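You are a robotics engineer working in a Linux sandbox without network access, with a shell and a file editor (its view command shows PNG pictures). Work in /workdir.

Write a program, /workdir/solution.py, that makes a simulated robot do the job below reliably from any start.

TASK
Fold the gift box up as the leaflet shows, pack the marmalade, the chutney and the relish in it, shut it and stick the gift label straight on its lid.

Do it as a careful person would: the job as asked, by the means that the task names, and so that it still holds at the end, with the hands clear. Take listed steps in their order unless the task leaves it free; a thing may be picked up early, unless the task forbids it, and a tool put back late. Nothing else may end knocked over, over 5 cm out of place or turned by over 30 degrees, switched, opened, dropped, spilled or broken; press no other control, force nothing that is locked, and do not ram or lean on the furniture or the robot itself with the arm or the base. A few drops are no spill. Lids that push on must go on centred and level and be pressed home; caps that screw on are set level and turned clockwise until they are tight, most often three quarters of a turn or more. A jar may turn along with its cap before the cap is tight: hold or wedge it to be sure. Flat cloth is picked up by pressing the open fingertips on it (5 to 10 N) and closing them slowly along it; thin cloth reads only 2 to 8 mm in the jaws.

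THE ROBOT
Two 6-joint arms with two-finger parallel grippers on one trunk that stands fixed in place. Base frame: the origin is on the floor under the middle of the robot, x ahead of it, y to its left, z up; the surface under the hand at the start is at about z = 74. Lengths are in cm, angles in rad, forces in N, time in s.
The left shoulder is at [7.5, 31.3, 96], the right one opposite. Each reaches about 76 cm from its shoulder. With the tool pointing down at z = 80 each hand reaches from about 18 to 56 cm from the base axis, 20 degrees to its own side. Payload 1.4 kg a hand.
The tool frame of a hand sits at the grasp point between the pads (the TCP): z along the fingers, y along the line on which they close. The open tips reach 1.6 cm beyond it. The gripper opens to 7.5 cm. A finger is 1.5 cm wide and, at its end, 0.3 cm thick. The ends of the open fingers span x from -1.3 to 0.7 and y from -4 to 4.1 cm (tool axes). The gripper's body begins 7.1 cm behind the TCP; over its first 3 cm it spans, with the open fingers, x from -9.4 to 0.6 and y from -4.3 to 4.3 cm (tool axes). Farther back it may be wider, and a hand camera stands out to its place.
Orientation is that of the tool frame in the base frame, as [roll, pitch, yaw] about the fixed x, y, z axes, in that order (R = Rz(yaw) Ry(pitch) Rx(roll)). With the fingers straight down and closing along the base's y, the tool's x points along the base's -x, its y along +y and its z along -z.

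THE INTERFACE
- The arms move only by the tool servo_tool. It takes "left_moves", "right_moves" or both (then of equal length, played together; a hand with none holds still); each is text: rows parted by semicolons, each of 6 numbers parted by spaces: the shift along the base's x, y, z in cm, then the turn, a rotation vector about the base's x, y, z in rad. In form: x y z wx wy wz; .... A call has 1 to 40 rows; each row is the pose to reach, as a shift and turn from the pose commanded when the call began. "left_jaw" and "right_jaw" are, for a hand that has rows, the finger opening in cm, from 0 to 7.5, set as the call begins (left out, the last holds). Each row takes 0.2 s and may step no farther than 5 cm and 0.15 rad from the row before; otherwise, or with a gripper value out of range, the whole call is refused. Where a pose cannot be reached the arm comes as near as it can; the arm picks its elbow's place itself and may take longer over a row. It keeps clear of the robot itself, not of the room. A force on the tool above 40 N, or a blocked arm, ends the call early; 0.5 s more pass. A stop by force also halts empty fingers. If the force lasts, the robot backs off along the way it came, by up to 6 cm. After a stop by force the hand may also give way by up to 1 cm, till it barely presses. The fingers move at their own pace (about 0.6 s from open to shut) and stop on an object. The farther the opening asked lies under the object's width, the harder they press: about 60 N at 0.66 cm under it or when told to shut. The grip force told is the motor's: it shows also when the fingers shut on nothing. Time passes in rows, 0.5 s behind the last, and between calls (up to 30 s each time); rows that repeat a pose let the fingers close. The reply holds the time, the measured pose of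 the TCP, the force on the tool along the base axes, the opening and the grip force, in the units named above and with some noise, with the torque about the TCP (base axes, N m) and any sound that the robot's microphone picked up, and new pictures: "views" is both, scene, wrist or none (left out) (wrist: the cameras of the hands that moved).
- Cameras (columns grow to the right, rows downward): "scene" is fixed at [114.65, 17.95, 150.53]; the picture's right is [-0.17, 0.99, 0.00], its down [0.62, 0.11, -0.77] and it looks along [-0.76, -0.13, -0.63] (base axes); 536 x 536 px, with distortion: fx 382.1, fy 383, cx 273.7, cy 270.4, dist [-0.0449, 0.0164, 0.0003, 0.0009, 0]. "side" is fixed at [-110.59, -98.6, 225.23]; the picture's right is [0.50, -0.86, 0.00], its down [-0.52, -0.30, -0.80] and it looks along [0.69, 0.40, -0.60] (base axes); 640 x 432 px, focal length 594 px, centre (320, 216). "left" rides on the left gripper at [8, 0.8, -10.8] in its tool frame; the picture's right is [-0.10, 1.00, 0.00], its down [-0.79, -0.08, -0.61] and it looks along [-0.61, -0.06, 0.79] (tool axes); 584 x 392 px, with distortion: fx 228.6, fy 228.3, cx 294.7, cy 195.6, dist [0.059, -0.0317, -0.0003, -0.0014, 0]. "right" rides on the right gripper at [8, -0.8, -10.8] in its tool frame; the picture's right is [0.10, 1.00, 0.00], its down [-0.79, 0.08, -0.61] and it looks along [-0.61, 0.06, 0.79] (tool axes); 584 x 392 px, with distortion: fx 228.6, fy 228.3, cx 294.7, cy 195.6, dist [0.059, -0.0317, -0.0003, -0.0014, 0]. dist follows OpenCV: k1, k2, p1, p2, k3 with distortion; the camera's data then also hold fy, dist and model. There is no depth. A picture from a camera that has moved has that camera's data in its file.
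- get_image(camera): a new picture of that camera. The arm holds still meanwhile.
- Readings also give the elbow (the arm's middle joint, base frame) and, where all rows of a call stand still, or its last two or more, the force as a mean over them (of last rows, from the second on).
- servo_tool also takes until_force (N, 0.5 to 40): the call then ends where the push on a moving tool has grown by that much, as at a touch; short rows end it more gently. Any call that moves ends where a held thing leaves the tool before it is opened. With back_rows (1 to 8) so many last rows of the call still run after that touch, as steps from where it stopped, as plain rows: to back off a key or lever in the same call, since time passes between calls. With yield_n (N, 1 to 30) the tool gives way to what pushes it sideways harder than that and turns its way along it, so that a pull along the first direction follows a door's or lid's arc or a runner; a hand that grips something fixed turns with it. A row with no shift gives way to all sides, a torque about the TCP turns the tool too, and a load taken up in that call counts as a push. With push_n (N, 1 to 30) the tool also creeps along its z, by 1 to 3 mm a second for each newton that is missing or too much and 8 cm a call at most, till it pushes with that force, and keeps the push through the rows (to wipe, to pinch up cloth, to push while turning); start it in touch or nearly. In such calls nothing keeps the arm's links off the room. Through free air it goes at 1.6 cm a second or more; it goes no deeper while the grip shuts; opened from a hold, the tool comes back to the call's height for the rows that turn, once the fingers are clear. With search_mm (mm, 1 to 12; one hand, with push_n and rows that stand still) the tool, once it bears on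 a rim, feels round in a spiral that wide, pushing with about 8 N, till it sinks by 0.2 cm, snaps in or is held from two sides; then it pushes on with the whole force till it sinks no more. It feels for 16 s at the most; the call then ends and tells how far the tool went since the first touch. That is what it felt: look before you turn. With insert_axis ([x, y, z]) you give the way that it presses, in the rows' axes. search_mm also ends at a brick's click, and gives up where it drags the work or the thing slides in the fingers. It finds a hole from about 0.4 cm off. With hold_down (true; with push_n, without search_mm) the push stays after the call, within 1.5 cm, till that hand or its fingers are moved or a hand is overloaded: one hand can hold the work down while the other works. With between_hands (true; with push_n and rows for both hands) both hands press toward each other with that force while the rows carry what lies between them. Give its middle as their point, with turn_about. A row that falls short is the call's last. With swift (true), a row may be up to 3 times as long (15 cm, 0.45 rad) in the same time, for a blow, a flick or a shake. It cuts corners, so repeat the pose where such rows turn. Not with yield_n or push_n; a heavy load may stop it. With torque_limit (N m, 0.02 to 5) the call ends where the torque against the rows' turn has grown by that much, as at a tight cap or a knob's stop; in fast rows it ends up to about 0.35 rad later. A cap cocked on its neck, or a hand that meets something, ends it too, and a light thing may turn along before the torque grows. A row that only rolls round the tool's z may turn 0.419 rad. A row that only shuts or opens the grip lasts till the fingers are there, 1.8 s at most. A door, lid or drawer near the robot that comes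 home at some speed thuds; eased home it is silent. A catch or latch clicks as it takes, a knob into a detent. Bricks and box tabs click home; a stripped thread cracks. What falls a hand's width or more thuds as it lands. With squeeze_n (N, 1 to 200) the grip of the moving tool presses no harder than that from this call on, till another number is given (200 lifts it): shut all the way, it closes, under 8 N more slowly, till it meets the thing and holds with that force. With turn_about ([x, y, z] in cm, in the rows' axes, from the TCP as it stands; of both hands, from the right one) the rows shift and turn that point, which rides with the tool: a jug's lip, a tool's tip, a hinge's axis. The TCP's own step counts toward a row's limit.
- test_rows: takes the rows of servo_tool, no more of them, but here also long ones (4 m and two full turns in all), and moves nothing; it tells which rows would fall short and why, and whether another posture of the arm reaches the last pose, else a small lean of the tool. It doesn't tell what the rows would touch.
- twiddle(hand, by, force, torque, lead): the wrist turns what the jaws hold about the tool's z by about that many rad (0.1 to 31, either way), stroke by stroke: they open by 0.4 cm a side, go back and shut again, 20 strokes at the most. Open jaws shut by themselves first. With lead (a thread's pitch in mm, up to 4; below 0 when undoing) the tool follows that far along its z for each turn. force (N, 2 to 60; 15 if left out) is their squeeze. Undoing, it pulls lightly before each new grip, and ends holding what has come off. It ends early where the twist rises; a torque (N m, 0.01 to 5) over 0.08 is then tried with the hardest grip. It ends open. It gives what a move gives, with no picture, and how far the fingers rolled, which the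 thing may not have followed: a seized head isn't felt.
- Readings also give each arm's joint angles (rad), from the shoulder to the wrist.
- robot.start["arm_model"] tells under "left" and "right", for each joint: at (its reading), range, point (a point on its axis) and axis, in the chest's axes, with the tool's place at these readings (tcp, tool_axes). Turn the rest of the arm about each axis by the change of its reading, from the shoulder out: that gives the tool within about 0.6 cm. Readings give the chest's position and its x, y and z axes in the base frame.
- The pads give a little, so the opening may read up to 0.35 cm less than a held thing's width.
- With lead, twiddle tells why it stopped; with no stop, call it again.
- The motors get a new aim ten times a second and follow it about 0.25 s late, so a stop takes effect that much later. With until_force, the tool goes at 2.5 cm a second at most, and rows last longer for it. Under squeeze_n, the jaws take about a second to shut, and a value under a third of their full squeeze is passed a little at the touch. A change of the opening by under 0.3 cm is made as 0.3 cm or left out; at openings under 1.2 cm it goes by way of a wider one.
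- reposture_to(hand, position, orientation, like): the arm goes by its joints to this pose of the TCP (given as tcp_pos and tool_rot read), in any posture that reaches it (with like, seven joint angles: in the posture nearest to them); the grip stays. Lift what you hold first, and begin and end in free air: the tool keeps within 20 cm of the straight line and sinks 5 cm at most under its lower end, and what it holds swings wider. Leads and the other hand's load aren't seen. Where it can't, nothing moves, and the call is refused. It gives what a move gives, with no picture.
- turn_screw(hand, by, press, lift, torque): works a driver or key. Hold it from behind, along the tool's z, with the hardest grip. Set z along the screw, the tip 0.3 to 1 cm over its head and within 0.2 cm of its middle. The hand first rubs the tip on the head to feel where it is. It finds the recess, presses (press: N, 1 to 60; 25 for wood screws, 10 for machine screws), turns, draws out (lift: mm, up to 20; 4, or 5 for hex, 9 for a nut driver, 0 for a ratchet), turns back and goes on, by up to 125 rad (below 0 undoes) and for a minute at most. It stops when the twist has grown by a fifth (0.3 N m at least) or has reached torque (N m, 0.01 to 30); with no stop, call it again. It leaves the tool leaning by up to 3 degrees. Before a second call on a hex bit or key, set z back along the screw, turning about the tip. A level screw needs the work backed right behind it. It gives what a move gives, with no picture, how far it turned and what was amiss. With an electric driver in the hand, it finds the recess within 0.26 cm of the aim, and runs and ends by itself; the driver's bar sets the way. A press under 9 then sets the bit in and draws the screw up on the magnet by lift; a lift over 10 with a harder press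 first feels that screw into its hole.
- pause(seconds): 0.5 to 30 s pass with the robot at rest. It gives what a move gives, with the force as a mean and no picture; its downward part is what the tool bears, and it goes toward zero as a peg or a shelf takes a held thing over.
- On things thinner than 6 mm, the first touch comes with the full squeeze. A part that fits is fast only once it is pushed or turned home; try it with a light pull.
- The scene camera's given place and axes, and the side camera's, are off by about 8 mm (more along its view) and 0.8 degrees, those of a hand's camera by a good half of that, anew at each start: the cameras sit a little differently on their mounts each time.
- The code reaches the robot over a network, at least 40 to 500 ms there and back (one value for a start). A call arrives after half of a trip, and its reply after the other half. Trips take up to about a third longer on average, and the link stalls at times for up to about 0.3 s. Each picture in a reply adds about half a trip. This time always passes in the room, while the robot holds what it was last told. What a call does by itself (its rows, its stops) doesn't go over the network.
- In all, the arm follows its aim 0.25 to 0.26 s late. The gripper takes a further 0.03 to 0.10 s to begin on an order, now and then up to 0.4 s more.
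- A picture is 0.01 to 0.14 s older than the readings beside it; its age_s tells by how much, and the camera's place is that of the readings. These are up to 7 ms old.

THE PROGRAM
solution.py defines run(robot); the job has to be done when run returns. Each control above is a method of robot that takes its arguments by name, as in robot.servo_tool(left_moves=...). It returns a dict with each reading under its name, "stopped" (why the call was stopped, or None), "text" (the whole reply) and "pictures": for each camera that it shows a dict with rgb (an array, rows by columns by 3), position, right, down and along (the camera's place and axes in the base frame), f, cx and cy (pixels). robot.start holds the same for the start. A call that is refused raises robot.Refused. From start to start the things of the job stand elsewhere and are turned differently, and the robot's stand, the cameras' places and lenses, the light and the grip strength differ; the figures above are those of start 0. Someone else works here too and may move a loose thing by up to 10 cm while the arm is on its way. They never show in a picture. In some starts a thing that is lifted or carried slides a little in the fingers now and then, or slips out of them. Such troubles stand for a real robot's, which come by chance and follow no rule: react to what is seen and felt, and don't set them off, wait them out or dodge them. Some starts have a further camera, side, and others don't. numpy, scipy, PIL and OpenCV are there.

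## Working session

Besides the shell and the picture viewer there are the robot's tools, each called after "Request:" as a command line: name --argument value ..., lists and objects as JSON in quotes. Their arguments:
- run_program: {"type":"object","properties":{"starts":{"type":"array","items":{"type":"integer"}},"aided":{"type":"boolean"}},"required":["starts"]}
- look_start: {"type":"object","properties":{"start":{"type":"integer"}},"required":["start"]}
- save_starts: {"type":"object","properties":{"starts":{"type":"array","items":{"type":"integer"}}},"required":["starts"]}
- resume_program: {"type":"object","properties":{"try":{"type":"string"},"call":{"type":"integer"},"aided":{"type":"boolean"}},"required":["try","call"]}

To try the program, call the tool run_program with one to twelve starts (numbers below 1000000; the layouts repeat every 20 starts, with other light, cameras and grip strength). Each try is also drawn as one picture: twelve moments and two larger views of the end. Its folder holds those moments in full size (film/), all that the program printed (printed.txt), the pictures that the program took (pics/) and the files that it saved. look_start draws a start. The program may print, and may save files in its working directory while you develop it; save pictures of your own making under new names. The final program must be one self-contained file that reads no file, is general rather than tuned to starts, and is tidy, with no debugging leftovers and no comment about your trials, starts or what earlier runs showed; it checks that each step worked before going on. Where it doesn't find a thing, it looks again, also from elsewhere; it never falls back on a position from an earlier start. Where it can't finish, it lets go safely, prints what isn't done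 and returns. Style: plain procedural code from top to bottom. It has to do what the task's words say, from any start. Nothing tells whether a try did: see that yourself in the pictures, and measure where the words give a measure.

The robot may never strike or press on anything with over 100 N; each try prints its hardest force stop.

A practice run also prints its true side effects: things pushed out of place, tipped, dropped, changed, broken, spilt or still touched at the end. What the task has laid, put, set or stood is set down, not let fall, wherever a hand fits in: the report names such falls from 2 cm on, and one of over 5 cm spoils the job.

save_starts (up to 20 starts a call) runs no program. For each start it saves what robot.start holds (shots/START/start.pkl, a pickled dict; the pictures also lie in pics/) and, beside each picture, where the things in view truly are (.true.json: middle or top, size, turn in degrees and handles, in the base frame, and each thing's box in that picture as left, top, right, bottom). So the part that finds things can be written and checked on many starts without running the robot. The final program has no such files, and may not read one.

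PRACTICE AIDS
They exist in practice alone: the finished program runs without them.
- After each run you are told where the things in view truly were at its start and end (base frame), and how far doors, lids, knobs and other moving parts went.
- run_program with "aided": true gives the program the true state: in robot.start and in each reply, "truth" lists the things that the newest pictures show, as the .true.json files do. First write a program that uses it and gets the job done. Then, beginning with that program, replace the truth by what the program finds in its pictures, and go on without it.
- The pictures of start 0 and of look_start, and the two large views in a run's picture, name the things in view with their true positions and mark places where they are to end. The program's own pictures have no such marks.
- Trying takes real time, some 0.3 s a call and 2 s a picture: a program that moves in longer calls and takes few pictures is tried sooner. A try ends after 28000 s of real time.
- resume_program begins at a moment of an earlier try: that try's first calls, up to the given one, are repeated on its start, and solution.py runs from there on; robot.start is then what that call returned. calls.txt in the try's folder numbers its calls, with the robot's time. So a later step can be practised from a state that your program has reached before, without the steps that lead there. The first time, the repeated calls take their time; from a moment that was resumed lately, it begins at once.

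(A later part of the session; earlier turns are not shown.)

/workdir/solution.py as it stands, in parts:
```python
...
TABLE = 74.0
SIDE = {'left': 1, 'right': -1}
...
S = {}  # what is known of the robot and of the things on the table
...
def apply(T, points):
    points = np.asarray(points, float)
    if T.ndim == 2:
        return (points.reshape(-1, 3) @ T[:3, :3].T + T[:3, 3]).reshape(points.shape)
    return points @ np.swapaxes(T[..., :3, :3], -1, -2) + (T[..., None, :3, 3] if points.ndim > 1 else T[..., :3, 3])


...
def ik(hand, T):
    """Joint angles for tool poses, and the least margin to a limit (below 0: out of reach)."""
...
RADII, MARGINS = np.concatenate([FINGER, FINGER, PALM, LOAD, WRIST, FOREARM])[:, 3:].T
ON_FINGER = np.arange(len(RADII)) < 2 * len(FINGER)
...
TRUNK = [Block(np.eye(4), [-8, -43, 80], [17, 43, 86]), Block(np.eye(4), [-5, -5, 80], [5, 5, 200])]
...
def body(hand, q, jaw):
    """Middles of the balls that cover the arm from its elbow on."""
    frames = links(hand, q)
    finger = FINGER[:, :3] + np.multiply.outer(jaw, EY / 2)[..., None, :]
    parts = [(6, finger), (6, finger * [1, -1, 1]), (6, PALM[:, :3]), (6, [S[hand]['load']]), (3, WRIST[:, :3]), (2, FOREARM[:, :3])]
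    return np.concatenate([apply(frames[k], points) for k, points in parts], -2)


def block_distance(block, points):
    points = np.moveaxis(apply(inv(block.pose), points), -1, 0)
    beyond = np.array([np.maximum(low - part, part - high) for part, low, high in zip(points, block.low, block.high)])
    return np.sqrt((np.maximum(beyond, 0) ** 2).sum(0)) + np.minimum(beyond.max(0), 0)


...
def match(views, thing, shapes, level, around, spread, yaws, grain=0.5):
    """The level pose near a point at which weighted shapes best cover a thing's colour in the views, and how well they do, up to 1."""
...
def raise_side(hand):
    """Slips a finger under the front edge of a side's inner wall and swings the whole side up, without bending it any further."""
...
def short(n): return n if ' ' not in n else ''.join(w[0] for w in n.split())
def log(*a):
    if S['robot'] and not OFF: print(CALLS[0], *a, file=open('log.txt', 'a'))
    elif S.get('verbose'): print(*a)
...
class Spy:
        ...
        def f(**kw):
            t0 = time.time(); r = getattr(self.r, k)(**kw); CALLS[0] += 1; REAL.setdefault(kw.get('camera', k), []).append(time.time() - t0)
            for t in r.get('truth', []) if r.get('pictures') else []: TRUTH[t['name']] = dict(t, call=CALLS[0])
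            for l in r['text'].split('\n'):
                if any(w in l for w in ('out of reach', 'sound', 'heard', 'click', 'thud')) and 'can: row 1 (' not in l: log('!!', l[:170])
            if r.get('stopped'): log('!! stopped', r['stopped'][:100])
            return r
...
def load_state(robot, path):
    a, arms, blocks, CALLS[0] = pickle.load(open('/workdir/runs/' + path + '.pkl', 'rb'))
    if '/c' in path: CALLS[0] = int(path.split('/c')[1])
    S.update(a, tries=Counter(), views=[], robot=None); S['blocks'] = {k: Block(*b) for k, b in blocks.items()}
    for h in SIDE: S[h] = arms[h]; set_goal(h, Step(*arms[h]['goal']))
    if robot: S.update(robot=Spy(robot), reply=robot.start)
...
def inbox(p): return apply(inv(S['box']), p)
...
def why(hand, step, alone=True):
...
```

```bash
cd /workdir && sed -n 1,213p src/g_fold.py
```

```text
# ---------------------------------------------------------------- ways to fold

def attitudes():
    """Tool axes spread evenly from pointing down to pointing level."""
    k = np.arange(170) + 0.5
    tilt, toward = np.arccos(1 - k / 170), k * np.pi * (3 - 5 ** 0.5)
    return (turn(EZ, toward[:, None]) @ turn(EY, tilt[:, None]) @ turn(EZ, np.arange(0, 360, 15) * DEG - toward[:, None]) @ DOWN).reshape(-1, 3, 3)


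ATTITUDES = attitudes()
STEEP = ATTITUDES[ATTITUDES[:, 2, 2] < -0.72][::5]
NAIL = np.array([0, 0, 1.35])
ON_BASE = [(x, y) for x in (-3.5, 0, 3.5) for y in (1, 4.5, 8)]
ON_FLAP = [(x, y) for x in (-4.5, -2, 1, 4) for y in (14.5, 15.7)]


def presses(hand, spots, scenes, force, level=CARD):
    """Poses in which the shut fingers press on spots of level card and are clear of everything in all scenes, and their room."""
    spots, axes = np.repeat([[x, y, level + 0.3] for x, y in spots], len(STEEP), 0), np.tile(STEEP, (len(spots), 1, 1))
    poses = placed(axes, apply(S['box'], spots), NAIL)
    spare = slack_of_reachable(hand, Step(poses, 0, -force * EZ, touch=lying()), alone=True)
    spots, poses, spare = (part[spare > -0.3] for part in (spots, poses, spare))
    middles, now = body(hand, ik(hand, poses)[0], 0), panel_frames()
    for changes in scenes:
        moved = {name: frame for name, frame in panel_frames(changes).items() if not np.allclose(frame, now[name])}
        if 'box' in changes:
            step = Step(placed(poses[:, :3, :3], apply(changes['box'], spots), NAIL), 0, -force * EZ, TIP, changes, lying())
            spare = np.minimum(spare, slack_of_reachable(hand, step, spare > -0.3, True))
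        elif moved:
            spare = np.minimum(spare, card_slack(middles, moved, ()))
    if not (spare > -0.3).any():
        raise Trouble('the %s hand has no room to hold the box' % hand)
    return Step(poses[spare > -0.3], 0, -force * EZ), spare[spare > -0.3]


def best_plans(hand, plans, costs, purpose, alone=True):
    spare = rate(hand, plans, alone)
    costs = tightness(spare).max(0) + tightness(spare).mean(0) + costs + 0.1 * S['retry'] * np.random.default_rng(S['retry']).random(len(plans))
    chosen(hand, plans, spare, costs, purpose)
    if spare.min(0).max() < -0.4:
        raise Trouble('the %s hand has no room to %s' % (hand, purpose))
    return [(plans[k], costs[k]) for k in np.argsort(costs) if spare[:, k].min() >= -0.4][:12]


def hold_for(hand, rated, spots):
    """Picks the plan for a hand and the place of the other hand that go together best, holds the box down there and takes the hand to its start."""
    holder, scenes = other(hand), [step.folds for step in rated[0][0] if step.folds]
    if min(box_room(S['box'][None], changes) for changes in scenes) < min(0.3, box_room(S['box'][None]) - 0.1):
        raise Trouble('the card has no room to be folded')
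    holds, spare = presses(holder, [(x, y * SIDE[holder]) for x, y in spots], scenes[::-1], 18)
    balls = bodies(holder, holds)
    stays = (np.abs(holds.pose - S[holder]['goal'].pose) < [0.05, 0.05, 0.05, 0.5]).all((1, 2)) & S[holder]['holding']
    room = np.array([np.min([arms_slack(balls, bodies(hand, step)) for step in steps[::-2]], 0) for steps, _ in rated])
    spin = np.array([np.max([abs(np.cross(apply(step.pose, step.point) - apply(holds.pose, TIP), step.force)[:, 2]) for step in steps], 0) for steps, _ in rated])
    costs = 0.03 * spin + 0.04 * np.linalg.norm(apply(holds.pose, TIP) - S['box'][:3, 3], axis=1) + tightness(spare) + 3 * tightness(room / 5) + 0.7 * holds.pose[:, 2, 2] - stays + 99 * (room < 0) + [[cost] for _, cost in rated]
    plan, hold = np.unravel_index(costs.argmin(), costs.shape)
    say('hold', holder, min(spare[hold], room[plan, hold]), Step(holds.pose[hold]), rated[plan][0][1])
    if room[plan, hold] < 0:
        raise Trouble('the hands have no room side by side')
    T, steps = holds.pose[hold], rated[plan][0]
    goals = {one: way for one, way, idle in [(holder, [Step(shift(2 * EZ) @ T)], stays[hold]), (hand, steps, S[hand]['laden'])] if not idle}
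    if goals:
        approach(goals)
    if holder in goals:
        move({holder: [Step(T), Step(T, force=holds.force)]}, pace=0.7, rest=0)
        S[holder]['holding'] = True
    return steps


def slide_box(target, force=7):
    """Slides the blank over the table under the fingertips of both hands."""
    start = S['box']
    scenes = [{'box': between(start, target, t)} for t in np.linspace(0.24, 1.2, 5)]  # the card creeps back under the fingers
    ways = {}
    for hand, s in SIDE.items():
        spots = [(x, s * y) for x in (-3.5, 0, 3.5) for y in ((7, 12, 15) if S['folds'][hand + ' outer'] < 5 else (6.5,))] + [(9, s * 12), (18, s * 12)] * bool(S['folds']['back'] + S['folds']['lid'] < 6)
        holds, spare = presses(hand, spots, scenes, force, LABEL_SEAT[2] if S['folds']['lid'] > 80 else CARD)
        inmost = (s * apply(inv(start), bodies(hand, holds)[1])[..., 1] - RADII)[:, :-len(FOREARM)].min(1)
        T = holds.pose[np.argmin(tightness(spare) + tightness(inmost / 4) + 0.7 * holds.pose[:, 2, 2])]
        places = [apply(box @ inv(start) @ T, NAIL) for box in [start] + [scene['box'] for scene in scenes]]
        rub = [0.38 * force * (b - a) / (np.linalg.norm(b - a) + 0.05) for a, b in zip(places, places[1:])]
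        ways[hand] = [Step(T), Step(T, force=-force * EZ)] + [Step(placed(T[:3, :3], p, NAIL), force=f - force * EZ) for p, f in zip(places, rub[:1] + rub)]
    approach({hand: [Step(shift(2 * EZ) @ way[0].pose)] for hand, way in ways.items()})
    move(ways, pace=0.6)
    for _ in range(1):
        move({hand: [S[hand]['goal']._replace(force=S[hand]['goal'].force + lag(hand) * [1.3, 1.3, 0])] for hand in SIDE})
    for hand in SIDE: probe(hand, "slide")
    note_box(target)
    move({hand: [Step(way[-1].pose), Step(shift(2.5 * EZ) @ way[-1].pose)] for hand, way in ways.items()}, rest=0)


def across(frame, tilt, lean, flip):
    """Tool axes that close across a crease: tilted in the sense of the fold, and leaning along the crease."""
    return frame[:3, :3] @ folded(tilt) @ turn(EX, lean * DEG) @ turn(EZ, flip * np.pi / 2) @ DOWN


def pad_end(lean, flip, half):
    """The lowest point of a pad; half is its distance from the jaws' middle toward the panel's free edge."""
    return np.array([0.6 * np.sign(lean * flip), -flip * half, 1.6])


def pinch_up(hand, name, places):
    """Starts a fold in a panel that lies on the table: one fingertip stands before the edge, the other behind the crease; they close, and the hand tips over."""
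    frame, rest, length = crease(name), S['folds'][name] * DEG, panel_length(name)
    span = length * np.cos(rest)
    jaw, tilt = min(7.5, span + 1.2), 37 - S['folds'][name] * ('inner' in name)
    touch, gap = lying(0.8), (jaw - span) / 2

    def plan(place, lean, flip):
        heel, toe = pad_end(lean, flip, -jaw / 2), pad_end(lean, flip, jaw / 2)

        def step(point, out, height, tilt, down=0):
            return Step(placed(across(frame, tilt, lean, flip), apply(frame, [out, place, height - CARD / 2]), point), jaw, -down * EZ, point, None, touch)
        return [step(toe, span + gap + 0.2, 2 + length * np.sin(rest), -4), step(toe, span + gap, 1, -4), step(toe, span + gap, 0, -4), step(toe, span + gap, 0, -4, 5),
                step(heel, -gap, CARD, -2.5, 15), step(heel, -gap, 0.4, tilt / 2, 18), step(heel, -gap, 0.4, tilt, 15), step(heel, -gap, 1, tilt), step(heel, -gap, 4.4, tilt / 2)]
    choices = [(place, lean, flip) for place in places for lean in range(-30, 31, 6) for flip in (1, -1)]
    steps = best_plans(hand, [plan(*choice) for choice in choices], [0.01 * abs(lean) for _, lean, _ in choices], 'pinch the ' + name)[0][0]
    approach({hand: steps})
    miss = ZERO
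    for _ in range(4):
        move({hand: [step._replace(pose=shift(miss) @ step.pose) for step in steps[1:4]]}, pace=0.4, rest=0)
        log('toe', -frame[:3, :3].T @ (lag(hand) - miss))
        if abs((lag(hand) - miss) @ frame[:3, 0]) < 0.22:
            break
        miss = miss + 0.8 * (lag(hand) - miss) * [1, 1, 0]
    toe, heel = steps[3].point, steps[4].point
    stand = placed(steps[4].pose[:3, :3], [*apply(where(hand), toe)[:2], TABLE], toe)
    move({hand: [Step(stand, jaw, -20 * EZ, (2 * heel + toe) / 3)]}, pace=0.3)
    set_jaw(hand, span - 0.6, 1, squeeze_n=12)
    heel = heel * [1, opening(hand) / jaw, 1]
    foot = np.minimum(apply(where(hand), heel), [np.inf, np.inf, TABLE + 0.4])
    move({hand: [step._replace(pose=placed(step.pose[:3, :3], foot, heel), jaw=span - 0.6, point=heel) for step in steps[5:7]]}, rest=0)
    log('gaps %.2f %.2f foot %.2f' % (2 * abs(heel[1]), opening(hand), apply(inv(frame), foot)[0]))
    set_jaw(hand, 7.5, squeeze_n=200)
    move({hand: [step._replace(jaw=7.5) for step in steps[7:]]}, pace=1.5, spin=0.08, rest=0)
    note_fold(name, S['folds'][name] + tilt)


def scoop(name, stance, jaw, tilt, angle, push=1, out=0, up=0):
    """The step in which the outer finger of the open hand bears on a panel's edge or, once the panel leans away, on its back."""
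    place, lean, flip = stance
    frame, length = crease(name), panel_length(name)
    depth = np.interp(angle, [55, 85, 120], [np.clip((length * np.sin(S['folds'][name] * DEG) - 0.35) / np.cos(tilt * DEG), 0.3, 1.8), 2.4, 1.8])
    tip = folded(angle) @ [length, place, -CARD / 2] - depth * folded(max(angle, 90 + tilt)) @ EX + out * EX + up * folded(tilt) @ EZ
    force = push * frame[:3, :3] @ folded(angle) @ [-np.interp(angle - tilt, [30, 70], [3, 0]), 0, resistance(name, angle) / np.hypot(*tip[::2])]
    point = pad_end(lean, flip, jaw / 2)
    return Step(placed(across(frame, tilt, lean, flip), apply(frame, tip), point), jaw, force, point, {name: angle}, lying() + (name,))


def scoop_to(name, stance, jaw, first, last, end):
    rest = S['folds'][name]
    return ([scoop(name, stance, jaw, first, rest, 0, out, up) for out, up in [(1, 2.5), (1, 0), (0.1, 0)]]
            + [scoop(name, stance, jaw, np.interp(angle, [60, 90], [first, last]), angle) for angle in np.linspace(rest, end, int((end - rest) / 14) + 2)])


def stances(places, most=33):
    return [(place, lean, flip) for place in places for lean in np.linspace(-most, most, 7) for flip in (1, -1)]


def sweep_over(hand, name, places, end):
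    """Folds a panel whose edge is off the table far over, and lets it come back gently."""
    rest = rest_after(name, end)

    def plan(stance, first, last):
        back = [scoop(name, stance, 3.5, last, rest + part * (end - rest), part) for part in (0.75, 0.5, 0.25)]
        return scoop_to(name, stance, 3.5, first, last, end) + back + [scoop(name, stance, 3.5, last, rest, 0, 1, up) for up in (0, 5)]
    choices = [(stance, first, last) for stance in stances(places) for first, last in [(-8, 0), (-15, -15), (-22, -10), (-30, -15)]]
    steps = hold_for(hand, best_plans(hand, [plan(*choice) for choice in choices], [0.006 * abs(stance[1]) + 0.05 * first for stance, first, _ in choices], 'fold the ' + name), ON_BASE)
    low = [step for step in steps[1:-5] if step.folds[name] < max(65, S['folds'][name] + 1)]
    move({hand: low}, pace=0.4)
    follow(hand, steps[1 + len(low):-5] + steps[-6:-5], pace=0.5); show(hand)
    move({hand: steps[-5:]}, rest=0)
    note_fold(name, end)


def take_up(hand, name, places, course, spots=None):
    """Raises a panel whose edge is off the table till the fingers can grip it, and carries it through a list of folds."""
    upright = panel_frames({name: 90})[name]

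    def plan(stance, first):
        grip = scoop(name, stance, 4.5, 0, 90, 0, 2.1)

        def carried(folds, jaw=0, back=0):
            T = panel_frames(folds)[name] @ inv(upright) @ grip.pose @ shift([0, 0, -back])
            return Step(T, jaw, carrying_force(folds, name, T[:3, 3]) * (jaw == 0), ZERO, folds, grip.touch)
        return (scoop_to(name, stance, 4.5, first, 0, 90) + [scoop(name, stance, 1.5, 0, 90)] + [carried(folds) for folds in [{name: 90}] + course]
                + [carried(course[-1], 3.5), carried(course[-1], 3.5, 3.5)])
    choices = [(stance, first) for stance in stances(places) for first in (-22, -15, -8, -1)]
    rated = best_plans(hand, [plan(*choice) for choice in choices], [0.004 * abs(stance[1]) + 0.04 * first for stance, first in choices], 'raise the ' + name)
    split = -len(course) - 2
    steps = hold_for(hand, [(steps[:split] if spots else steps, cost) for steps, cost in rated], ON_BASE)
    steps = next(whole for whole, _ in rated if whole[0] is steps[0])
    play(hand, steps[1:split], pace=0.4)
    set_jaw(hand, 0, 1); probe(hand, 'grip')
    S['worn'][name] = 30
    S[hand]['laden'] = True
    if spots:
        hold_for(hand, [(steps[split - 1:], 0)], spots)
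    move({hand: steps[split:-2]}); show(hand)
    S[hand]['laden'] = False
    set_jaw(hand, 3.5, 1)
    S['folds'].update(course[-1])
    move({hand: steps[-2:]}, rest=0)


def carrying_force(folds, held, point):
    """The push at a point of the held panel that keeps the first of the folds against its crease, with a little pull away from the crease."""
    name = next(iter(folds))
    frame, torque = crease(name, folds), resistance(name, folds[name])
    if name != held:
        point, torque = crease(held, folds)[:3, 3], torque - resistance(held, folds[held], 90)
    arm = apply(inv(frame), point) * [1, 0, 1]
    return frame[:3, :3] @ (np.cross(-EY, arm) * torque / (arm @ arm) + unit(arm))
```

```bash
cd /workdir && cat > /tmp/a.py <<'E'
import sys
src=open('solution.py').read()
exec(src)
for path,hand in [('107_start8/c304','left'),('107_start7/c355','right'),('107_start14/c570','right')]:
    import glob
    run,c=path.split('/c'); 
    cs=sorted(int(f.split('/c')[-1][:-4]) for f in glob.glob('runs/%s/c[0-9]*.pkl'%run)); c=min(cs,key=lambda k:abs(k-int(c)))
    load_state(None,run+'/c%d'%c)
    got=[]
    _h=hold_for
    def hf(hand,rated,spots):
        st=_h(hand,rated,spots); got.append(st); return st
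    globals()['hold_for']=hf
    raise_side(hand)
    globals()['hold_for']=_h
    print(path,c,{short(k):round(v) for k,v in S['folds'].items()})
    for st in got[0][:4]:
        q,m=ik(hand,st.pose); b=body(hand,q,st.jaw); low=b[:,2]-RADII-TABLE
        print(q.round(2),round(m,2),inbox(apply(st.pose,st.point)),'low finger %.2f rest %.2f #%d'%(low[ON_FINGER].min(),low[~ON_FINGER].min(),low[~ON_FINGER].argmin()), why(hand,st))
E
OMP_NUM_THREADS=1 python3 /tmp/a.py; grep -h -A3 "raise its side" runs/107_start{0,1,6,9,10}/log.txt | grep "raise its\|glance" | cut -c1-100
```

```text
107_start8/c304 304 {'base': 0, 'front': 61, 'back': 55, 'lid': 7, 'tuck': -7, 'lfe': 87, 'lbe': 82, 'lw': 0, 'lo': 39, 'lt': 0, 'li': 13, 'rfe': 87, 'rbe': 82, 'rw': 0, 'ro': 0, 'rt': 0, 'ri': 14}
[ 0.18  0.14  2.94 -0.65  1.51  1.51] 0.11 [-7.15 21.9   4.15] low finger 3.13 rest 8.24 #2 limit[ 0.2  0.1  2.9 -0.7  1.5  1.5]#0 1.28
[ 0.18  0.4   2.95 -0.92  1.51  1.51] 0.11 [-7.15 21.9   1.15] low finger 0.13 rest 5.24 #2 table#0 0.53
[ 0.16  0.42  2.85 -0.84  1.49  1.49] 0.21 [-4.55 21.9   1.15] low finger 0.13 rest 5.24 #2 table#0 0.53
[ 0.19  0.26  2.84 -0.67  1.52  1.52] 0.22 [-4.55 21.12  3.42] low finger 2.40 rest 7.51 #2 table#0 2.80
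107_start7/c355 355 {'base': 0, 'front': 87, 'back': 87, 'lid': -21, 'tuck': 0, 'lfe': 90, 'lbe': 90, 'lw': 0, 'lo': 90, 'lt': 90, 'li': 90, 'rfe': 90, 'rbe': 85, 'rw': 0, 'ro': 39, 'rt': 0, 'ri': 12}
[-0.1   0.1   2.94 -0.6   1.4   1.37] 0.12 [ -7.15 -21.93   4.  ] low finger 3.14 rest 8.24 #0 limit[-0.1  0.1  2.9 -0.6  1.4  1.4]#0 1.30
[-0.1   0.36  2.95 -0.88  1.4   1.37] 0.1 [ -7.15 -21.93   1.  ] low finger 0.14 rest 5.24 #0 table#22 0.54
[-0.08  0.39  2.85 -0.8   1.41  1.38] 0.21 [ -4.55 -21.93   1.  ] low finger 0.14 rest 5.24 #0 table#22 0.54
[-0.04  0.22  2.85 -0.64  1.43  1.41] 0.21 [ -4.55 -21.19   3.29] low finger 2.42 rest 7.53 #0 feeder#40 2.56
107_start14/c570 570 {'base': 0, 'front': 88, 'back': 86, 'lid': -19, 'tuck': -9, 'lfe': 90, 'lbe': 90, 'lw': 0, 'lo': 90, 'lt': 90, 'li': 90, 'rfe': 91, 'rbe': 82, 'rw': 0, 'ro': 39, 'rt': 0, 'ri': 10}
[-0.23  0.09  2.96 -0.59  1.32  1.28] 0.09 [ -7.15 -21.94   3.91] low finger 3.14 rest 8.24 #0 limit[-0.2  0.1  3.  -0.6  1.3  1.3]#0 0.87
[-0.23  0.37  2.97 -0.88  1.32  1.28] 0.08 [ -7.15 -21.94   0.91] low finger 0.14 rest 5.24 #0 table#22 0.54
[-0.2   0.39  2.87 -0.81  1.34  1.3 ] 0.18 [ -4.55 -21.94   0.91] low finger 0.14 rest 5.24 #0 table#22 0.54
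[-0.17  0.21  2.87 -0.64  1.36  1.33] 0.18 [ -4.55 -21.24   3.21] low finger 2.44 rest 7.54 #0 limit[-0.2  0.2  2.9 -0.6  1.4  1.3]#0 2.58
346   raise its side l 0.48 (-4.6 22.5 2.5 z+7+0-6 x-0-9-0) (-1.0 13.5 11.3 z+7+0-6 x-0-9-0) (-1.1 1
350 glance 0.49 [ 0.12 -0.06] [0.06 0.02]
419 no room: the right hand has no room to raise its side
423 glance 0.48 [0.06 0.06]
435   raise its side r 0.51 (-4.5 -21.8 2.4 z+6+2-6 x-2+9-0) (-0.9 -12.5 11.0 z+6+2-6 x-2+9-0) (-1.0
439 glance 0.57 [-0.01  0.03] [0.04 0.1 ]
352 no room: the right hand has no room to raise its side
356 glance 0.56 [-0.05  0.14] [-0.    0.18]
366   raise its side l 0.49 (-4.4 22.5 2.5 z+7-0-6 x-0-9-0) (-1.0 13.4 11.3 z+7-0-6 x-0-9-0) (-1.1 1
370 glance 0.52 [-0.24  0.05] [-0.24 -0.  ]
451   raise its side r 0.53 (-4.2 -22.1 2.2 z+6+1-7 x-1+9-0) (-0.9 -12.8 10.7 z+6+1-7 x-1+9-0) (-0.9
455 glance 0.53 [-0.01  0.12] [-0.26  0.29]
297   raise its side l 0.25 (-4.5 21.4 2.2 z+6-2-7 x-4-8-0) (-1.0 12.0 10.7 z+6-2-7 x-4-8-0) (-1.1 1
301 glance 0.56 [ 0.02 -0.05] [ 0.18 -0.09]
368   raise its side r 0.54 (-4.3 -22.1 2.2 z+6+1-7 x-1+9-0) (-0.9 -12.9 10.7 z+6+1-7 x-1+9-0) (-1.0
372 glance 0.57 [0.11 0.26] [-0.03  0.24]
298   raise its side r 0.51 (-4.5 -22.5 2.4 z+7-0-6 x-0+9-0) (-0.9 -13.5 11.0 z+7-0-6 x-0+9-0) (-1.0
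302 glance 0.57 [0.07 0.15] [0.05 0.16]
391 no room: the left hand has no room to raise its side
395 glance 0.54 [-0.14  0.11]
407   raise its side l 0.49 (-4.4 22.1 2.5 z+7-1-6 x-1-9-0) (-0.9 12.9 11.3 z+7-1-6 x-1-9-0) (-1.0 1
411 glance 0.53 [-0.09 -0.06] [ 0.05 -0.09]
366   raise its side l 0.51 (-4.5 21.8 2.4 z+6-2-6 x-2-9-0) (-0.9 12.5 11.0 z+6-2-6 x-2-9-0) (-1.0 1
370 glance 0.54 [0.05 0.12] [-0.04 -0.12]
437   raise its side r 0.49 (-4.3 -22.5 2.5 z+7+0-6 x-0+9-0) (-1.0 -13.3 11.3 z+7+0-6 x-0+9-0) (-1.1
441 glance 0.48 [0.15 0.06] [0.02 0.18]
```

```bash
cd /workdir && cat > /tmp/a.py <<'E'
import sys,glob,re
src=open('solution.py').read()
exec(src)
for run in sorted(glob.glob('runs/10[27]_start*')):
    L=open(run+'/log.txt').read().split('\n')
    for i,l in enumerate(L):
        m=re.match(r'(\d+) ## \d+s raise_side (\w)',l)
        if not m: continue
        hand={'l':'left','r':'right'}[m[2]]
        nxt=[x for x in L[i+1:] if '##' in x][0]
        cs=sorted(int(f.split('/c')[-1][:-4]) for f in glob.glob('%s/c[0-9]*.pkl'%run)); c=min(cs,key=lambda k:abs(k-int(m[1])))
        load_state(None,run[5:]+'/c%d'%c)
        got=[]
        _h=hold_for
        def hf(hand,rated,spots):
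            st=_h(hand,rated,spots); got.append(st); return st
        globals()['hold_for']=hf
        try: raise_side(hand)
        except Trouble: continue
        finally: globals()['hold_for']=_h
        st=got[0][1]; q,_=ik(hand,st.pose); b=body(hand,q,st.jaw)
        base=np.array([6,30*SIDE[hand]]); d=np.linalg.norm(b[:,:2]-base,axis=1)-RADII; d[b[:,2]-RADII>96]=99
        tr=(block_distance(TRUNK[0],b)-RADII)
        print(run[5:],m[1],'FAIL' if 'TROUBLE' in nxt else 'ok  ',q.round(2),'base %.1f #%d trunk %.1f #%d'%(d.min(),d.argmin(),tr.min(),tr.argmin()), b[tr.argmin()])
E
OMP_NUM_THREADS=1 python3 /tmp/a.py | sort -k7 | awk '!s[$1 $3 $6]++'
```

```text
107_start8 484 FAIL [ 0.17  0.4   2.93 -0.91  1.51  1.5 ] base 10.3 #70 trunk 5.4 #70 [20.58 27.73 95.25]
107_start10 366 ok   [ 0.2   0.5   2.96 -1.13  1.51  1.51] base 9.1 #70 trunk 3.7 #70 [19.34 27.48 93.85]
107_start1 366 ok   [ 0.38  0.66  2.43 -0.84  1.65  1.64] base 21.3 #70 trunk 10.2 #70 [30.26 21.1  92.31]
107_start14 442 ok   [ 0.38  0.62  2.63 -1.    1.55  1.56] base 16.2 #70 trunk 5.8 #70 [25.13 22.04 92.3 ]
107_start0 346 ok   [ 0.37  0.61  2.8  -1.16  1.64  1.63] base 10.9 #70 trunk 2.5 #70 [20.01 23.73 92.31]
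102_start12 422 ok   [ 0.13  0.63  2.9  -1.28  1.47  1.5 ] base 9.5 #70 trunk 2.4 #70 [19.88 27.89 92.32]
102_start8 372 ok   [ 0.51  0.65  2.91 -1.31  1.74  1.71] base 10.0 #70 trunk 2.2 #70 [18.97 23.52 92.37]
107_start12 413 ok   [ 0.08  0.53  2.93 -1.12  1.51  1.52] base 7.5 #70 trunk 3.4 #70 [ 17.94 -28.92  93.85]
102_start10 303 ok   [ 0.37  0.36  2.94 -0.88  1.58  1.59] base 9.7 #70 trunk 3.5 #63 [22.57  9.93 86.15]
107_start0 435 ok   [ 0.19  0.54  2.95 -1.15  1.52  1.53] base 7.2 #70 trunk 3.2 #58 [ 22.87 -27.    88.77]
107_start11 469 ok   [ 0.32  0.66  2.96 -1.37  1.62  1.62] base 6.9 #70 trunk 1.8 #70 [16.62 25.81 92.3 ]
107_start5 320 ok   [ 0.06  0.36  2.97 -0.9   1.44  1.43] base 9.1 #70 trunk 5.0 #58 [24.43 28.69 89.72]
102_start0 434 ok   [ 0.43  0.49  2.97 -1.12  1.68  1.68] base 7.0 #70 trunk 1.5 #58 [20.96 22.16 88.77]
102_start11 334 ok   [ 0.11  0.51  2.97 -1.14  1.59  1.59] base 6.9 #70 trunk 3.0 #58 [22.62 27.66 88.77]
102_start6 666 ok   [ 0.01  0.35  2.98 -0.87  1.34  1.31] base 8.4 #70 trunk 3.2 #63 [ 22.26 -16.17  86.15]
107_start12 341 ok   [ 0.08  0.38  2.98 -0.94  1.54  1.53] base 8.0 #70 trunk 4.1 #58 [23.36 28.38 89.72]
107_start7 295 ok   [ 0.2   0.34  2.99 -0.9   1.46  1.45] base 8.4 #70 trunk 2.8 #63 [21.92 13.54 86.15]
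107_start6 297 ok   [ 0.06  0.38  2.99 -0.92  1.39  1.37] base 6.5 #70 trunk 1.6 #63 [20.68 15.69 86.15]
102_start6 314 ok   [ 0.23  0.39  3.   -0.97  1.57  1.58] base 6.2 #70 trunk 2.2 #63 [21.33 12.77 86.15]
107_start11 388 ok   [-0.03  0.33  2.96 -0.83  1.3   1.26] base 9.3 #70 trunk 3.7 #63 [ 22.79 -17.18  86.15]
107_start1 451 ok   [-0.21  0.36  2.94 -0.86  1.39  1.36] base 8.6 #70 trunk 4.2 #58 [ 23.51 -33.78  89.71]
107_start14 590 FAIL [-0.24  0.37  2.97 -0.88  1.32  1.27] base 9.4 #70 trunk 4.8 #58 [ 24.22 -34.2   89.72]
107_start14 606 ok   [-0.24  0.37  2.97 -0.88  1.32  1.27] base 9.5 #70 trunk 4.8 #58 [ 24.23 -34.21  89.72]
102_start8 437 ok   [-0.32  0.36  2.97 -0.88  1.38  1.35] base 8.8 #70 trunk 4.0 #58 [ 23.32 -35.55  89.72]
107_start7 375 FAIL [-0.1   0.36  2.95 -0.88  1.39  1.37] base 8.7 #70 trunk 4.6 #58 [ 23.99 -31.56  89.72]
107_start7 407 FAIL [-0.1   0.36  2.96 -0.88  1.4   1.37] base 8.7 #70 trunk 4.6 #58 [ 23.98 -31.51  89.72]
107_start7 423 ok   [-0.1   0.36  2.95 -0.88  1.4   1.37] base 8.7 #70 trunk 4.6 #58 [ 23.98 -31.53  89.72]
107_start13 349 ok   [-0.04  0.44  2.95 -1.02  1.32  1.33] base 9.4 #70 trunk 4.0 #70 [19.89 30.32 94.  ]
107_start8 356 ok   [-0.11  0.48  2.95 -1.05  1.28  1.29] base 9.2 #70 trunk 4.0 #70 [ 19.59 -31.38  94.06]
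107_start6 368 ok   [-0.02  0.49  2.98 -1.11  1.39  1.4 ] base 8.3 #70 trunk 3.6 #70 [ 18.8  -29.78  93.93]
107_start10 437 ok   [-0.21  0.59  2.84 -1.13  1.22  1.27] base 10.8 #70 trunk 3.2 #70 [ 21.01 -33.18  92.6 ]
107_start13 420 ok   [-0.11  0.6   2.87 -1.18  1.25  1.31] base 10.2 #70 trunk 3.0 #70 [ 20.66 -31.49  92.55]
102_start0 503 ok   [-0.22  0.65  2.88 -1.25  1.33  1.37] base 8.8 #70 trunk 2.2 #70 [ 18.8  -33.51  92.44]Traceback (most recent call last):
  File "/tmp/a.py", line 10, in <module>
    nxt=[x for x in L[i+1:] if '##' in x][0]
        ~~~~~~~~~~~~~~~~~~~~~~~~~~~~~~~~~^^^
IndexError: list index out of range
```

```bash
cd /workdir && for s in 0 1 6 7 8 10 12 13; do echo "== $s"; ./lg 107 $s 150 | grep -m1 -B5 -A4 "heard: click" | uniq | cut -c1-150; done; sed -n 95,200p src/f_track.py
```

```text
== 0
402 at [-0.11 9.88 5.22] lag [0.11 0.08 0.12] rot [5. -2. -2.] F [-4. 10. 12.] gap 1.18 59.7
403 at [-0.1 9.97 5.1 ] lag [0.1 -0.01 0.24] rot [5. -2. -2.] F [-4. 10. 13.] gap 1.47 60.0
404 at [-0.06 9.82 4.95] lag [0.06 0.35 0.69] rot [1. -1. -0.] F [4. -3. -3.] gap 1.41 2.1
405 at [-0.02 9.81 5. ] lag [0.02 0.15 0.64] rot [0. -0. -0.] F [5. -5. 0.] gap 0.83 27.3
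406 at [-0.06 9.93 5.02] lag [0.06 0.03 0.32] rot [5. -1. -2.] F [-4. 9. 11.] gap 1.18 59.6
407 !! heard: click, click
407 at [-0.03 9.92 5.03] lag [0.03 0.04 0.31] rot [5. -1. -2.] F [-6. 10. 11.] gap 1.47 60.2
408 36 -10 -17 (0.2 -0.2 -0) li=98(31) lo=90(34) lt=82(0) rbe=95(89) tilt 1
419 ## > q0.50 36 -10 -15 (-0.1 -0.1 2) back=86(91) lbe=83(89) lfe=83(92) li=86(90) lt=79(90) rbe=85(89)
== 1
432 at [-0.27 9.82 4.84] lag [0.27 0.14 0.5 ] rot [4. -2. -1.] F [-5. 11. 11.] gap 1.27 58.5
433 at [-0.24 9.85 4.76] lag [0.24 0.11 0.58] rot [4. -2. -2.] F [-6. 12. 11.] gap 1.55 58.2
434 !! stopped stopped in row 8 (left hand): the held thing left the tool; the commanded pose is now the measured o
437 at [-0.38 9.83 4.87] lag [0.38 0.34 0.77] rot [0. -1. 0.] F [4. -6. -3.] gap 1.27 1.6
438 at [-0.4 9.7 4.9] lag [0.4 0.26 0.74] rot [-0. -1. 1.] F [3. -5. -1.] gap 0.82 58.3
439 !! heard: click, click
439 at [-0.47 9.57 4.83] lag [0.47 0.39 0.51] rot [4. -2. -1.] F [-6. 10. 11.] gap 1.29 57.6
440 41 -7 -7 (0.4 -0.4 -2) lbe=90(83) li=98(23) lo=90(37) lt=83(0) rbe=98(86) rfe=99(88) tilt 1
451 ## > q0.50 41 -7 -4 (-0.1 -0.4 1) lfe=83(89) li=94(90) rbe=92(86) rfe=95(88) TRUE li=87 lbe=90
== 6
349 at [-0.49 9.24 5.92] lag [-0.51 0.72 -0.58] rot [5. 1. -3.] F [-4. 13. 15.] gap 1.73 56.1
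350 at [-0.53 9.33 5.89] lag [-0.47 0.63 -0.55] rot [5. 1. -3.] F [-4. 13. 15.] gap 2.01 56.7
351 !! stopped stopped in row 4 (left hand): the held thing left the tool; the commanded pose is now the measured o
354 at [-0.98 9.61 5.78] lag [-0.02 0.56 -0.14] rot [1. 0. 1.] F [2. -3. -2.] gap 1.26 0.5
355 at [-0.84 9.58 5.77] lag [-0.16 0.38 -0.13] rot [1. 0. -0.] F [1. -1. 1.] gap 0.87 55.6
356 !! heard: click, click
356 at [-0.83 9.67 5.67] lag [-0.17 0.29 -0.33] rot [3. -0. -2.] F [-1. 6. 12.] gap 1.12 56.1
357 38 -0 6 (-0.5 -0.2 1) li=89(5) lo=90(46) lt=91(-0) rbe=93(84) rfe=98(88) tilt 0
368 ## > q0.45 38 -0 6 (-0.3 -0.1 1) front=87(91) lbe=80(88) lfe=81(89) rbe=80(84) TRUE lbe=90
== 7
342 at [0.41 9.69 3.92] lag [-0.41 0.53 -0.28] rot [1. 1. 0.] F [-2. 4. 4.] gap 4.39 0.1
343 39 -3 2 (-0.2 0.1 1) li=66(8) lo=90(46) lt=65(-0) rfe=86(93) tilt 0
344 at [0.27 9.89 3.75] lag [-0.27 0.07 0.09] rot [0. 1. -0.] F [1. -3. 0.] gap 0.85 55.5
345 at [0.01 10.26 5.69] lag [-0.01 -0.09 -0.05] rot [-0. 0. 0.] F [-0. 2. -4.] gap 1.36 0.2
346 at [0.01 9.99 5.62] lag [-0.01 -0.03 0.02] rot [0. -0. -0.] F [-0. 3. 0.] gap 0.85 55.5
347 !! heard: click, click
347 at [-0.17 9.87 5.43] lag [0.17 0.09 -0.09] rot [2. -1. -1.] F [-3. 10. 12.] gap 1.2 54.9
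348 39 -3 2 (-0.2 0.3 1) li=86(8) lo=90(46) lt=94(-0) rfe=87(93) tilt 0
359 ## > q0.49 39 -3 2 (0.1 0.2 0) back=87(92) lbe=83(89) lfe=83(88) li=94(90) rbe=85(91) TRUE li=87 lbe=90
== 8
417 at [-0.57 -9.8 4.92] lag [0.57 -0.16 0.42] rot [-4. -2. 2.] F [-4. -12. 12.] gap 1.57 56.2
418 !! stopped stopped in row 8 (right hand): the held thing left the tool; the commanded pose is now the measured 
421 at [-0.36 -9.88 5.17] lag [0.36 -0.29 0.47] rot [-0. -1. -1.] F [4. 4. -3.] gap 1.42 1.8
422 at [-0.44 -9.83 5.12] lag [0.44 -0.13 0.52] rot [-0. -1. -1.] F [1. 1. -1.] gap 0.85 22.6
423 at [-0.61 -9.92 4.78] lag [0.61 -0.04 0.56] rot [-3. -2. 2.] F [-2. -9. 10.] gap 1.26 56.0
424 !! heard: click, click
424 at [-0.54 -9.87 4.94] lag [0.54 -0.09 0.4 ] rot [-4. -2. 2.] F [-4. -10. 12.] gap 1.48 55.7
425 40 -2 1 (-0.0 0.2 0) lbe=94(85) ri=100(18) ro=90(43) rt=81(-0) tilt 0
436 ## > q0.46 41 -2 1 (0.1 0.0 0) back=87(92) lbe=81(85) rbe=81(88) rfe=81(88) TRUE li=14
== 10
418 at [-0.05 9.31 5.71] lag [0.05 0.65 -0.37] rot [6. -1. -3.] F [-6. 14. 16.] gap 1.51 59.8
419 at [-0.07 9.62 5.51] lag [0.07 0.34 -0.17] rot [4. -1. -3.] F [-5. 14. 15.] gap 1.57 60.0
420 !! stopped stopped in row 9 (left hand): the held thing left the tool; the commanded pose is now the measured o
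423 at [-0.6 9.9 4.83] lag [0.6 0.27 0.81] rot [1. -2. 0.] F [2. -5. -3.] gap 1.38 1.7
424 at [-0.39 9.97 4.89] lag [0.39 -0.01 0.75] rot [0. -1. -0.] F [2. -2. -2.] gap 0.87 59.6
425 !! heard: click, click
425 at [-0.37 9.77 4.75] lag [0.37 0.19 0.59] rot [4. -2. -2.] F [-3. 11. 12.] gap 1.3 60.0
426 40 -4 -1 (-0.3 -0.2 -0) lbe=90(94) li=88(18) lo=90(46) lt=92(0) rfe=105(87) tilt 1
437 ## > q0.44 38 -4 14 (-2.3 -0.4 14) front=88(92) lbe=85(94) lfe=85(90) li=95(90) rbe=74(81) rfe=92(87) TRUE li=88
== 12
394 at [-0.29 9.99 4.86] lag [0.29 -0.03 0.48] rot [4. -1. -3.] F [-3. 12. 11.] gap 1.54 59.9
395 !! stopped stopped in row 9 (left hand): the held thing left the tool; the commanded pose is now the measured o
398 at [-0.26 9.96 5.16] lag [0.26 0.21 0.48] rot [0. -1. -0.] F [3. -4. -2.] gap 1.39 2.1
399 at [-0.27 9.94 5.07] lag [0.27 0.02 0.57] rot [0. -1. 0.] F [3. -4. -0.] gap 0.84 26.8
400 at [-0.34 9.94 4.93] lag [0.34 0.02 0.41] rot [3. -2. -2.] F [-2. 10. 11.] gap 1.27 60.3
401 !! heard: click, click
401 at [-0.35 9.95 4.91] lag [0.35 0.01 0.43] rot [3. -1. -3.] F [-3. 11. 11.] gap 1.51 60.6
402 40 0 1 (-0.2 -0.0 0) li=100(19) lo=90(41) lt=80(0) rbe=96(84) rfe=99(90) tilt 0
413 ## > q0.52 40 0 1 (-0.0 -0.2 0) back=87(91) lbe=83(89) lfe=83(88) li=86(90) lt=83(90) TRUE li=97 lbe=90 lfe=90
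== 13
401 at [-0.91 9.07 5.62] lag [-0.09 0.89 -0.28] rot [6. -1. -2.] F [-6. 13. 16.] gap 1.63 60.0
402 at [-0.93 9.18 5.69] lag [-0.07 0.78 -0.35] rot [6. -1. -2.] F [-6. 12. 16.] gap 1.92 59.9
403 !! stopped stopped in row 9 (left hand): the held thing left the tool; the commanded pose is now the measured o
406 at [-1.18 9.64 5.35] lag [0.18 0.53 0.29] rot [1. -1. 1.] F [4. -5. -3.] gap 1.41 1.8
407 at [-1.14 9.51 5.4 ] lag [0.14 0.45 0.24] rot [1. -1. 0.] F [3. -5. -4.] gap 0.9 59.3
408 !! heard: click, click
408 at [-1.36 9.54 5.01] lag [0.36 0.42 0.33] rot [4. -2. -2.] F [-2. 8. 11.] gap 1.22 59.8
409 40 0 -1 (-0.4 -0.4 1) lbe=90(86) lfe=90(95) li=89(21) lo=90(41) lt=92(0) rbe=87(93) rfe=111(85) tilt 0
420 ## > q0.54 39 -1 10 (-1.4 -1.6 11) back=90(86) lfe=87(95) rbe=89(93) rfe=98(85) TRUE rfe=93 lbe=90
        state = states[agreement(sights, states, alike=True, **options).argmax()]
    return state


def seek_folds(sights, state, expected, guesses):
    for name in filter(lambda name: 'top' not in name, NAMES[1:]):
        flaps = [flap for flap in NAMES if PANELS[flap].parent == name and not PANELS[flap].out @ PANELS[name].out]
        creases, angles = [name], np.arange(-60, 181 if 'inner' in name else 140, 20 / panel_length(name))[:, None]
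        if 'inner' in name:
            creases, angles = [name, PANELS[name].parent], angles * [1, 0] + np.interp(angles, [45, 180], [0, 90]) * [-1, 1]
        states = varied(state, creases, angles - [state[STATE.index(crease)] for crease in creases])
        strange = np.abs(states - np.clip(states, *np.sort(guesses, 0)[[0, -1]]))
        doubt = 0.5 * np.log1p(((states - expected) / 10) ** 2) + np.clip(0.2 * strange - 3, 0, 10)
        state = states[np.argmax(agreement(sights, states, [name] + flaps) - doubt[:, 3:].sum(1))]
    return state


def edge_offsets(view, pixels, ways, reach):
    """How far out from each pixel the card's red ends, and how plainly, up to 1."""
    steps = np.arange(-2 * reach, 2 * reach + 0.1, 0.5)
    red = np.clip(sample(hues(view)[1], pixels[:, None] + steps[:, None] * ways[:, None]), 0.1, 0.55)
    middles = steps[1:-1]
    falls = np.maximum(red[:, :-2] - red[:, 2:], 0)
    peaks = middles[(falls * np.exp(-0.5 * (middles / reach) ** 2)).argmax(1)]
    falls = (falls * (np.abs(middles - peaks[:, None]) < 1.2)) ** 2 + 1e-9
    return falls @ middles / falls.sum(1), np.clip(np.sqrt(falls.max(1)) / 0.04 - 1, 0, 1) * in_picture(view, pixels) * sample(view.clear, pixels[None])[0]


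def refine_card(views, state, guess, reaches=(3, 2.5, 2, 1.5, 1.5)):
    """Fits a state and the cameras' poses closely to the card's edges; gives it, the share of the edges in sight that were found, and those poses."""
    first, count, tweaks = np.where(np.abs(guess - state) < 15, guess, state), len(state), np.zeros((len(views), 6))
    doubts = np.ravel([[0.12] * 3 + [0.25 * DEG] * 3 if view.name in SIDE else [0.12] * 3 + [0.03 * DEG] * 3 for view in views])
    for reach in reaches:
        frames, rows, misses, shares = state_frames(varied(state, STATE, 0.02 * np.eye(count))), [], [], []
        for k, view in enumerate(views):
            view = view._replace(pose=nudge(view.pose, tweaks[k]))
            marks = place_marks(frames, EDGE_MARKS, view.pose[:3, 3])
            pixels, ways = across_edges(view, *marks)
            slopes = np.zeros((count + tweaks.size, len(EDGE_MARKS), 2))
            slopes[:count] = (pixels[1:] - pixels[0]) / 0.02
            slopes[count + 6 * k:][:6] = [(project(view._replace(pose=nudge(view.pose, step)), marks[0][0]) - pixels[0]) / 1e-4 for step in 1e-4 * np.eye(6)]
            seen = unhidden(frames[:1], marks[0][:1], view.pose[:3, 3])[0] & (np.ptp(marks[2], axis=0).max(1) < 0.5)
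            offsets, plain = edge_offsets(view, pixels[0], ways[0], reach)
            weights = seen * plain / (1 + (3 * offsets / reach) ** 2)
            rows.append(((slopes * ways[0]).sum(2) * np.sqrt(weights)).T)
            misses.append(offsets * np.sqrt(weights))
            shares.append([weights.sum(), (seen * in_picture(view, pixels[0]) * sample(view.clear, pixels[:1])[0]).sum() + 1])
        flat = (np.abs(state) < 3) & (np.arange(count) > 2) & ((reach < 2) | (np.abs(guess) < 3))
        spreads = np.r_[np.where(flat, 0.5, 15), doubts]
        wanted = np.r_[first * ~flat - state, -tweaks.ravel()]
        change = np.linalg.lstsq(np.concatenate(rows + [np.diag(1 / spreads)]), np.concatenate(misses + [wanted / spreads]), rcond=None)[0]
        state, tweaks = state + change[:count], tweaks + change[count:].reshape(-1, 6)
    return state, np.divide(*np.sum(shares, 0)), [nudge(view.pose, tweak) for view, tweak in zip(views, tweaks)]


def fit_card(views, guesses):
    """The state of the card that the views show, sought from each guess in turn till one fits well, and how well it fits."""
    cues = list(map(card_cues, views))
    rough, coarse = ([(view, cv2.GaussianBlur(cue, (0, 0), blur)) for view, cue in zip(views, cues)] for blur in (4, 1.6))
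    found = []
    for moved in (0.6, 3, 0):
        for guess in guesses:
            state = seek_pose(rough, seek_pose(rough, guess, [3], 4, edges=False), [1.5, 1.5, 0.7], edges=False) if moved > 1 else guess
            state = seek_folds(coarse, seek_pose(coarse, state, [0.6] * bool(moved), 2), guess, guesses)
            found.append(refine_card(views, seek_folds(coarse, seek_pose(coarse, state, [0.5, 0.25]), guess, guesses), guess)[:2])
            if found[-1][1] > 0.55:
                return found[-1]
    return max(found, key=lambda one: one[1])


def card_state():
    return np.array([*S['box'][:2, 3], heading(S['box']) / DEG] + [S['folds'][name] for name in NAMES[1:]], float)


def note_box(T):
    """The jars in the box go along with it."""
    for name in filter(packed, JARS):
        S['blocks'][name] = jar_block(apply(T @ inv(S['box']), S['blocks'][name].pose[:3, 3]))
    S['box'] = T


def track(views):
    """Takes the box's pose and its folds from the views, if they show it well."""
    state, fit = fit_card(views, [card_state(), S['seen']])
    tracked(state, fit)
    if fit > 0.3:
        note_box(on_table(*state[:3] * [1, 1, DEG]))
        S['folds'].update(zip(NAMES[1:], state[3:]))
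        for side in filter(locked, SIDE):
            S['folds'].update({name: 90 for name in NAMES if name.startswith(side) and 'wing' not in name})
        S.update(seen=card_state(), views=views, most={name: max(S['most'][name], S['folds'][name]) for name in NAMES})
    return fit > 0.3


def turn_cameras(hands, points, offset):
    """Takes hands to places near an offset from the box, mirrored for the right hand, from which their cameras see some points."""
    for hand in hands:
        let_go(hand)
    steps, goals = {}, {hand: S[hand]['goal'] for hand in hands}
    for hand in hands:
        steps[hand] = viewpoint(hand, points, S['box'][:3, 3] + np.multiply(offset, [1, SIDE[hand], 1]))
        set_goal(hand, steps[hand])
    for hand in hands:
        set_goal(hand, goals[hand])
    travel({hand: [steps[hand]] for hand in hands})
```

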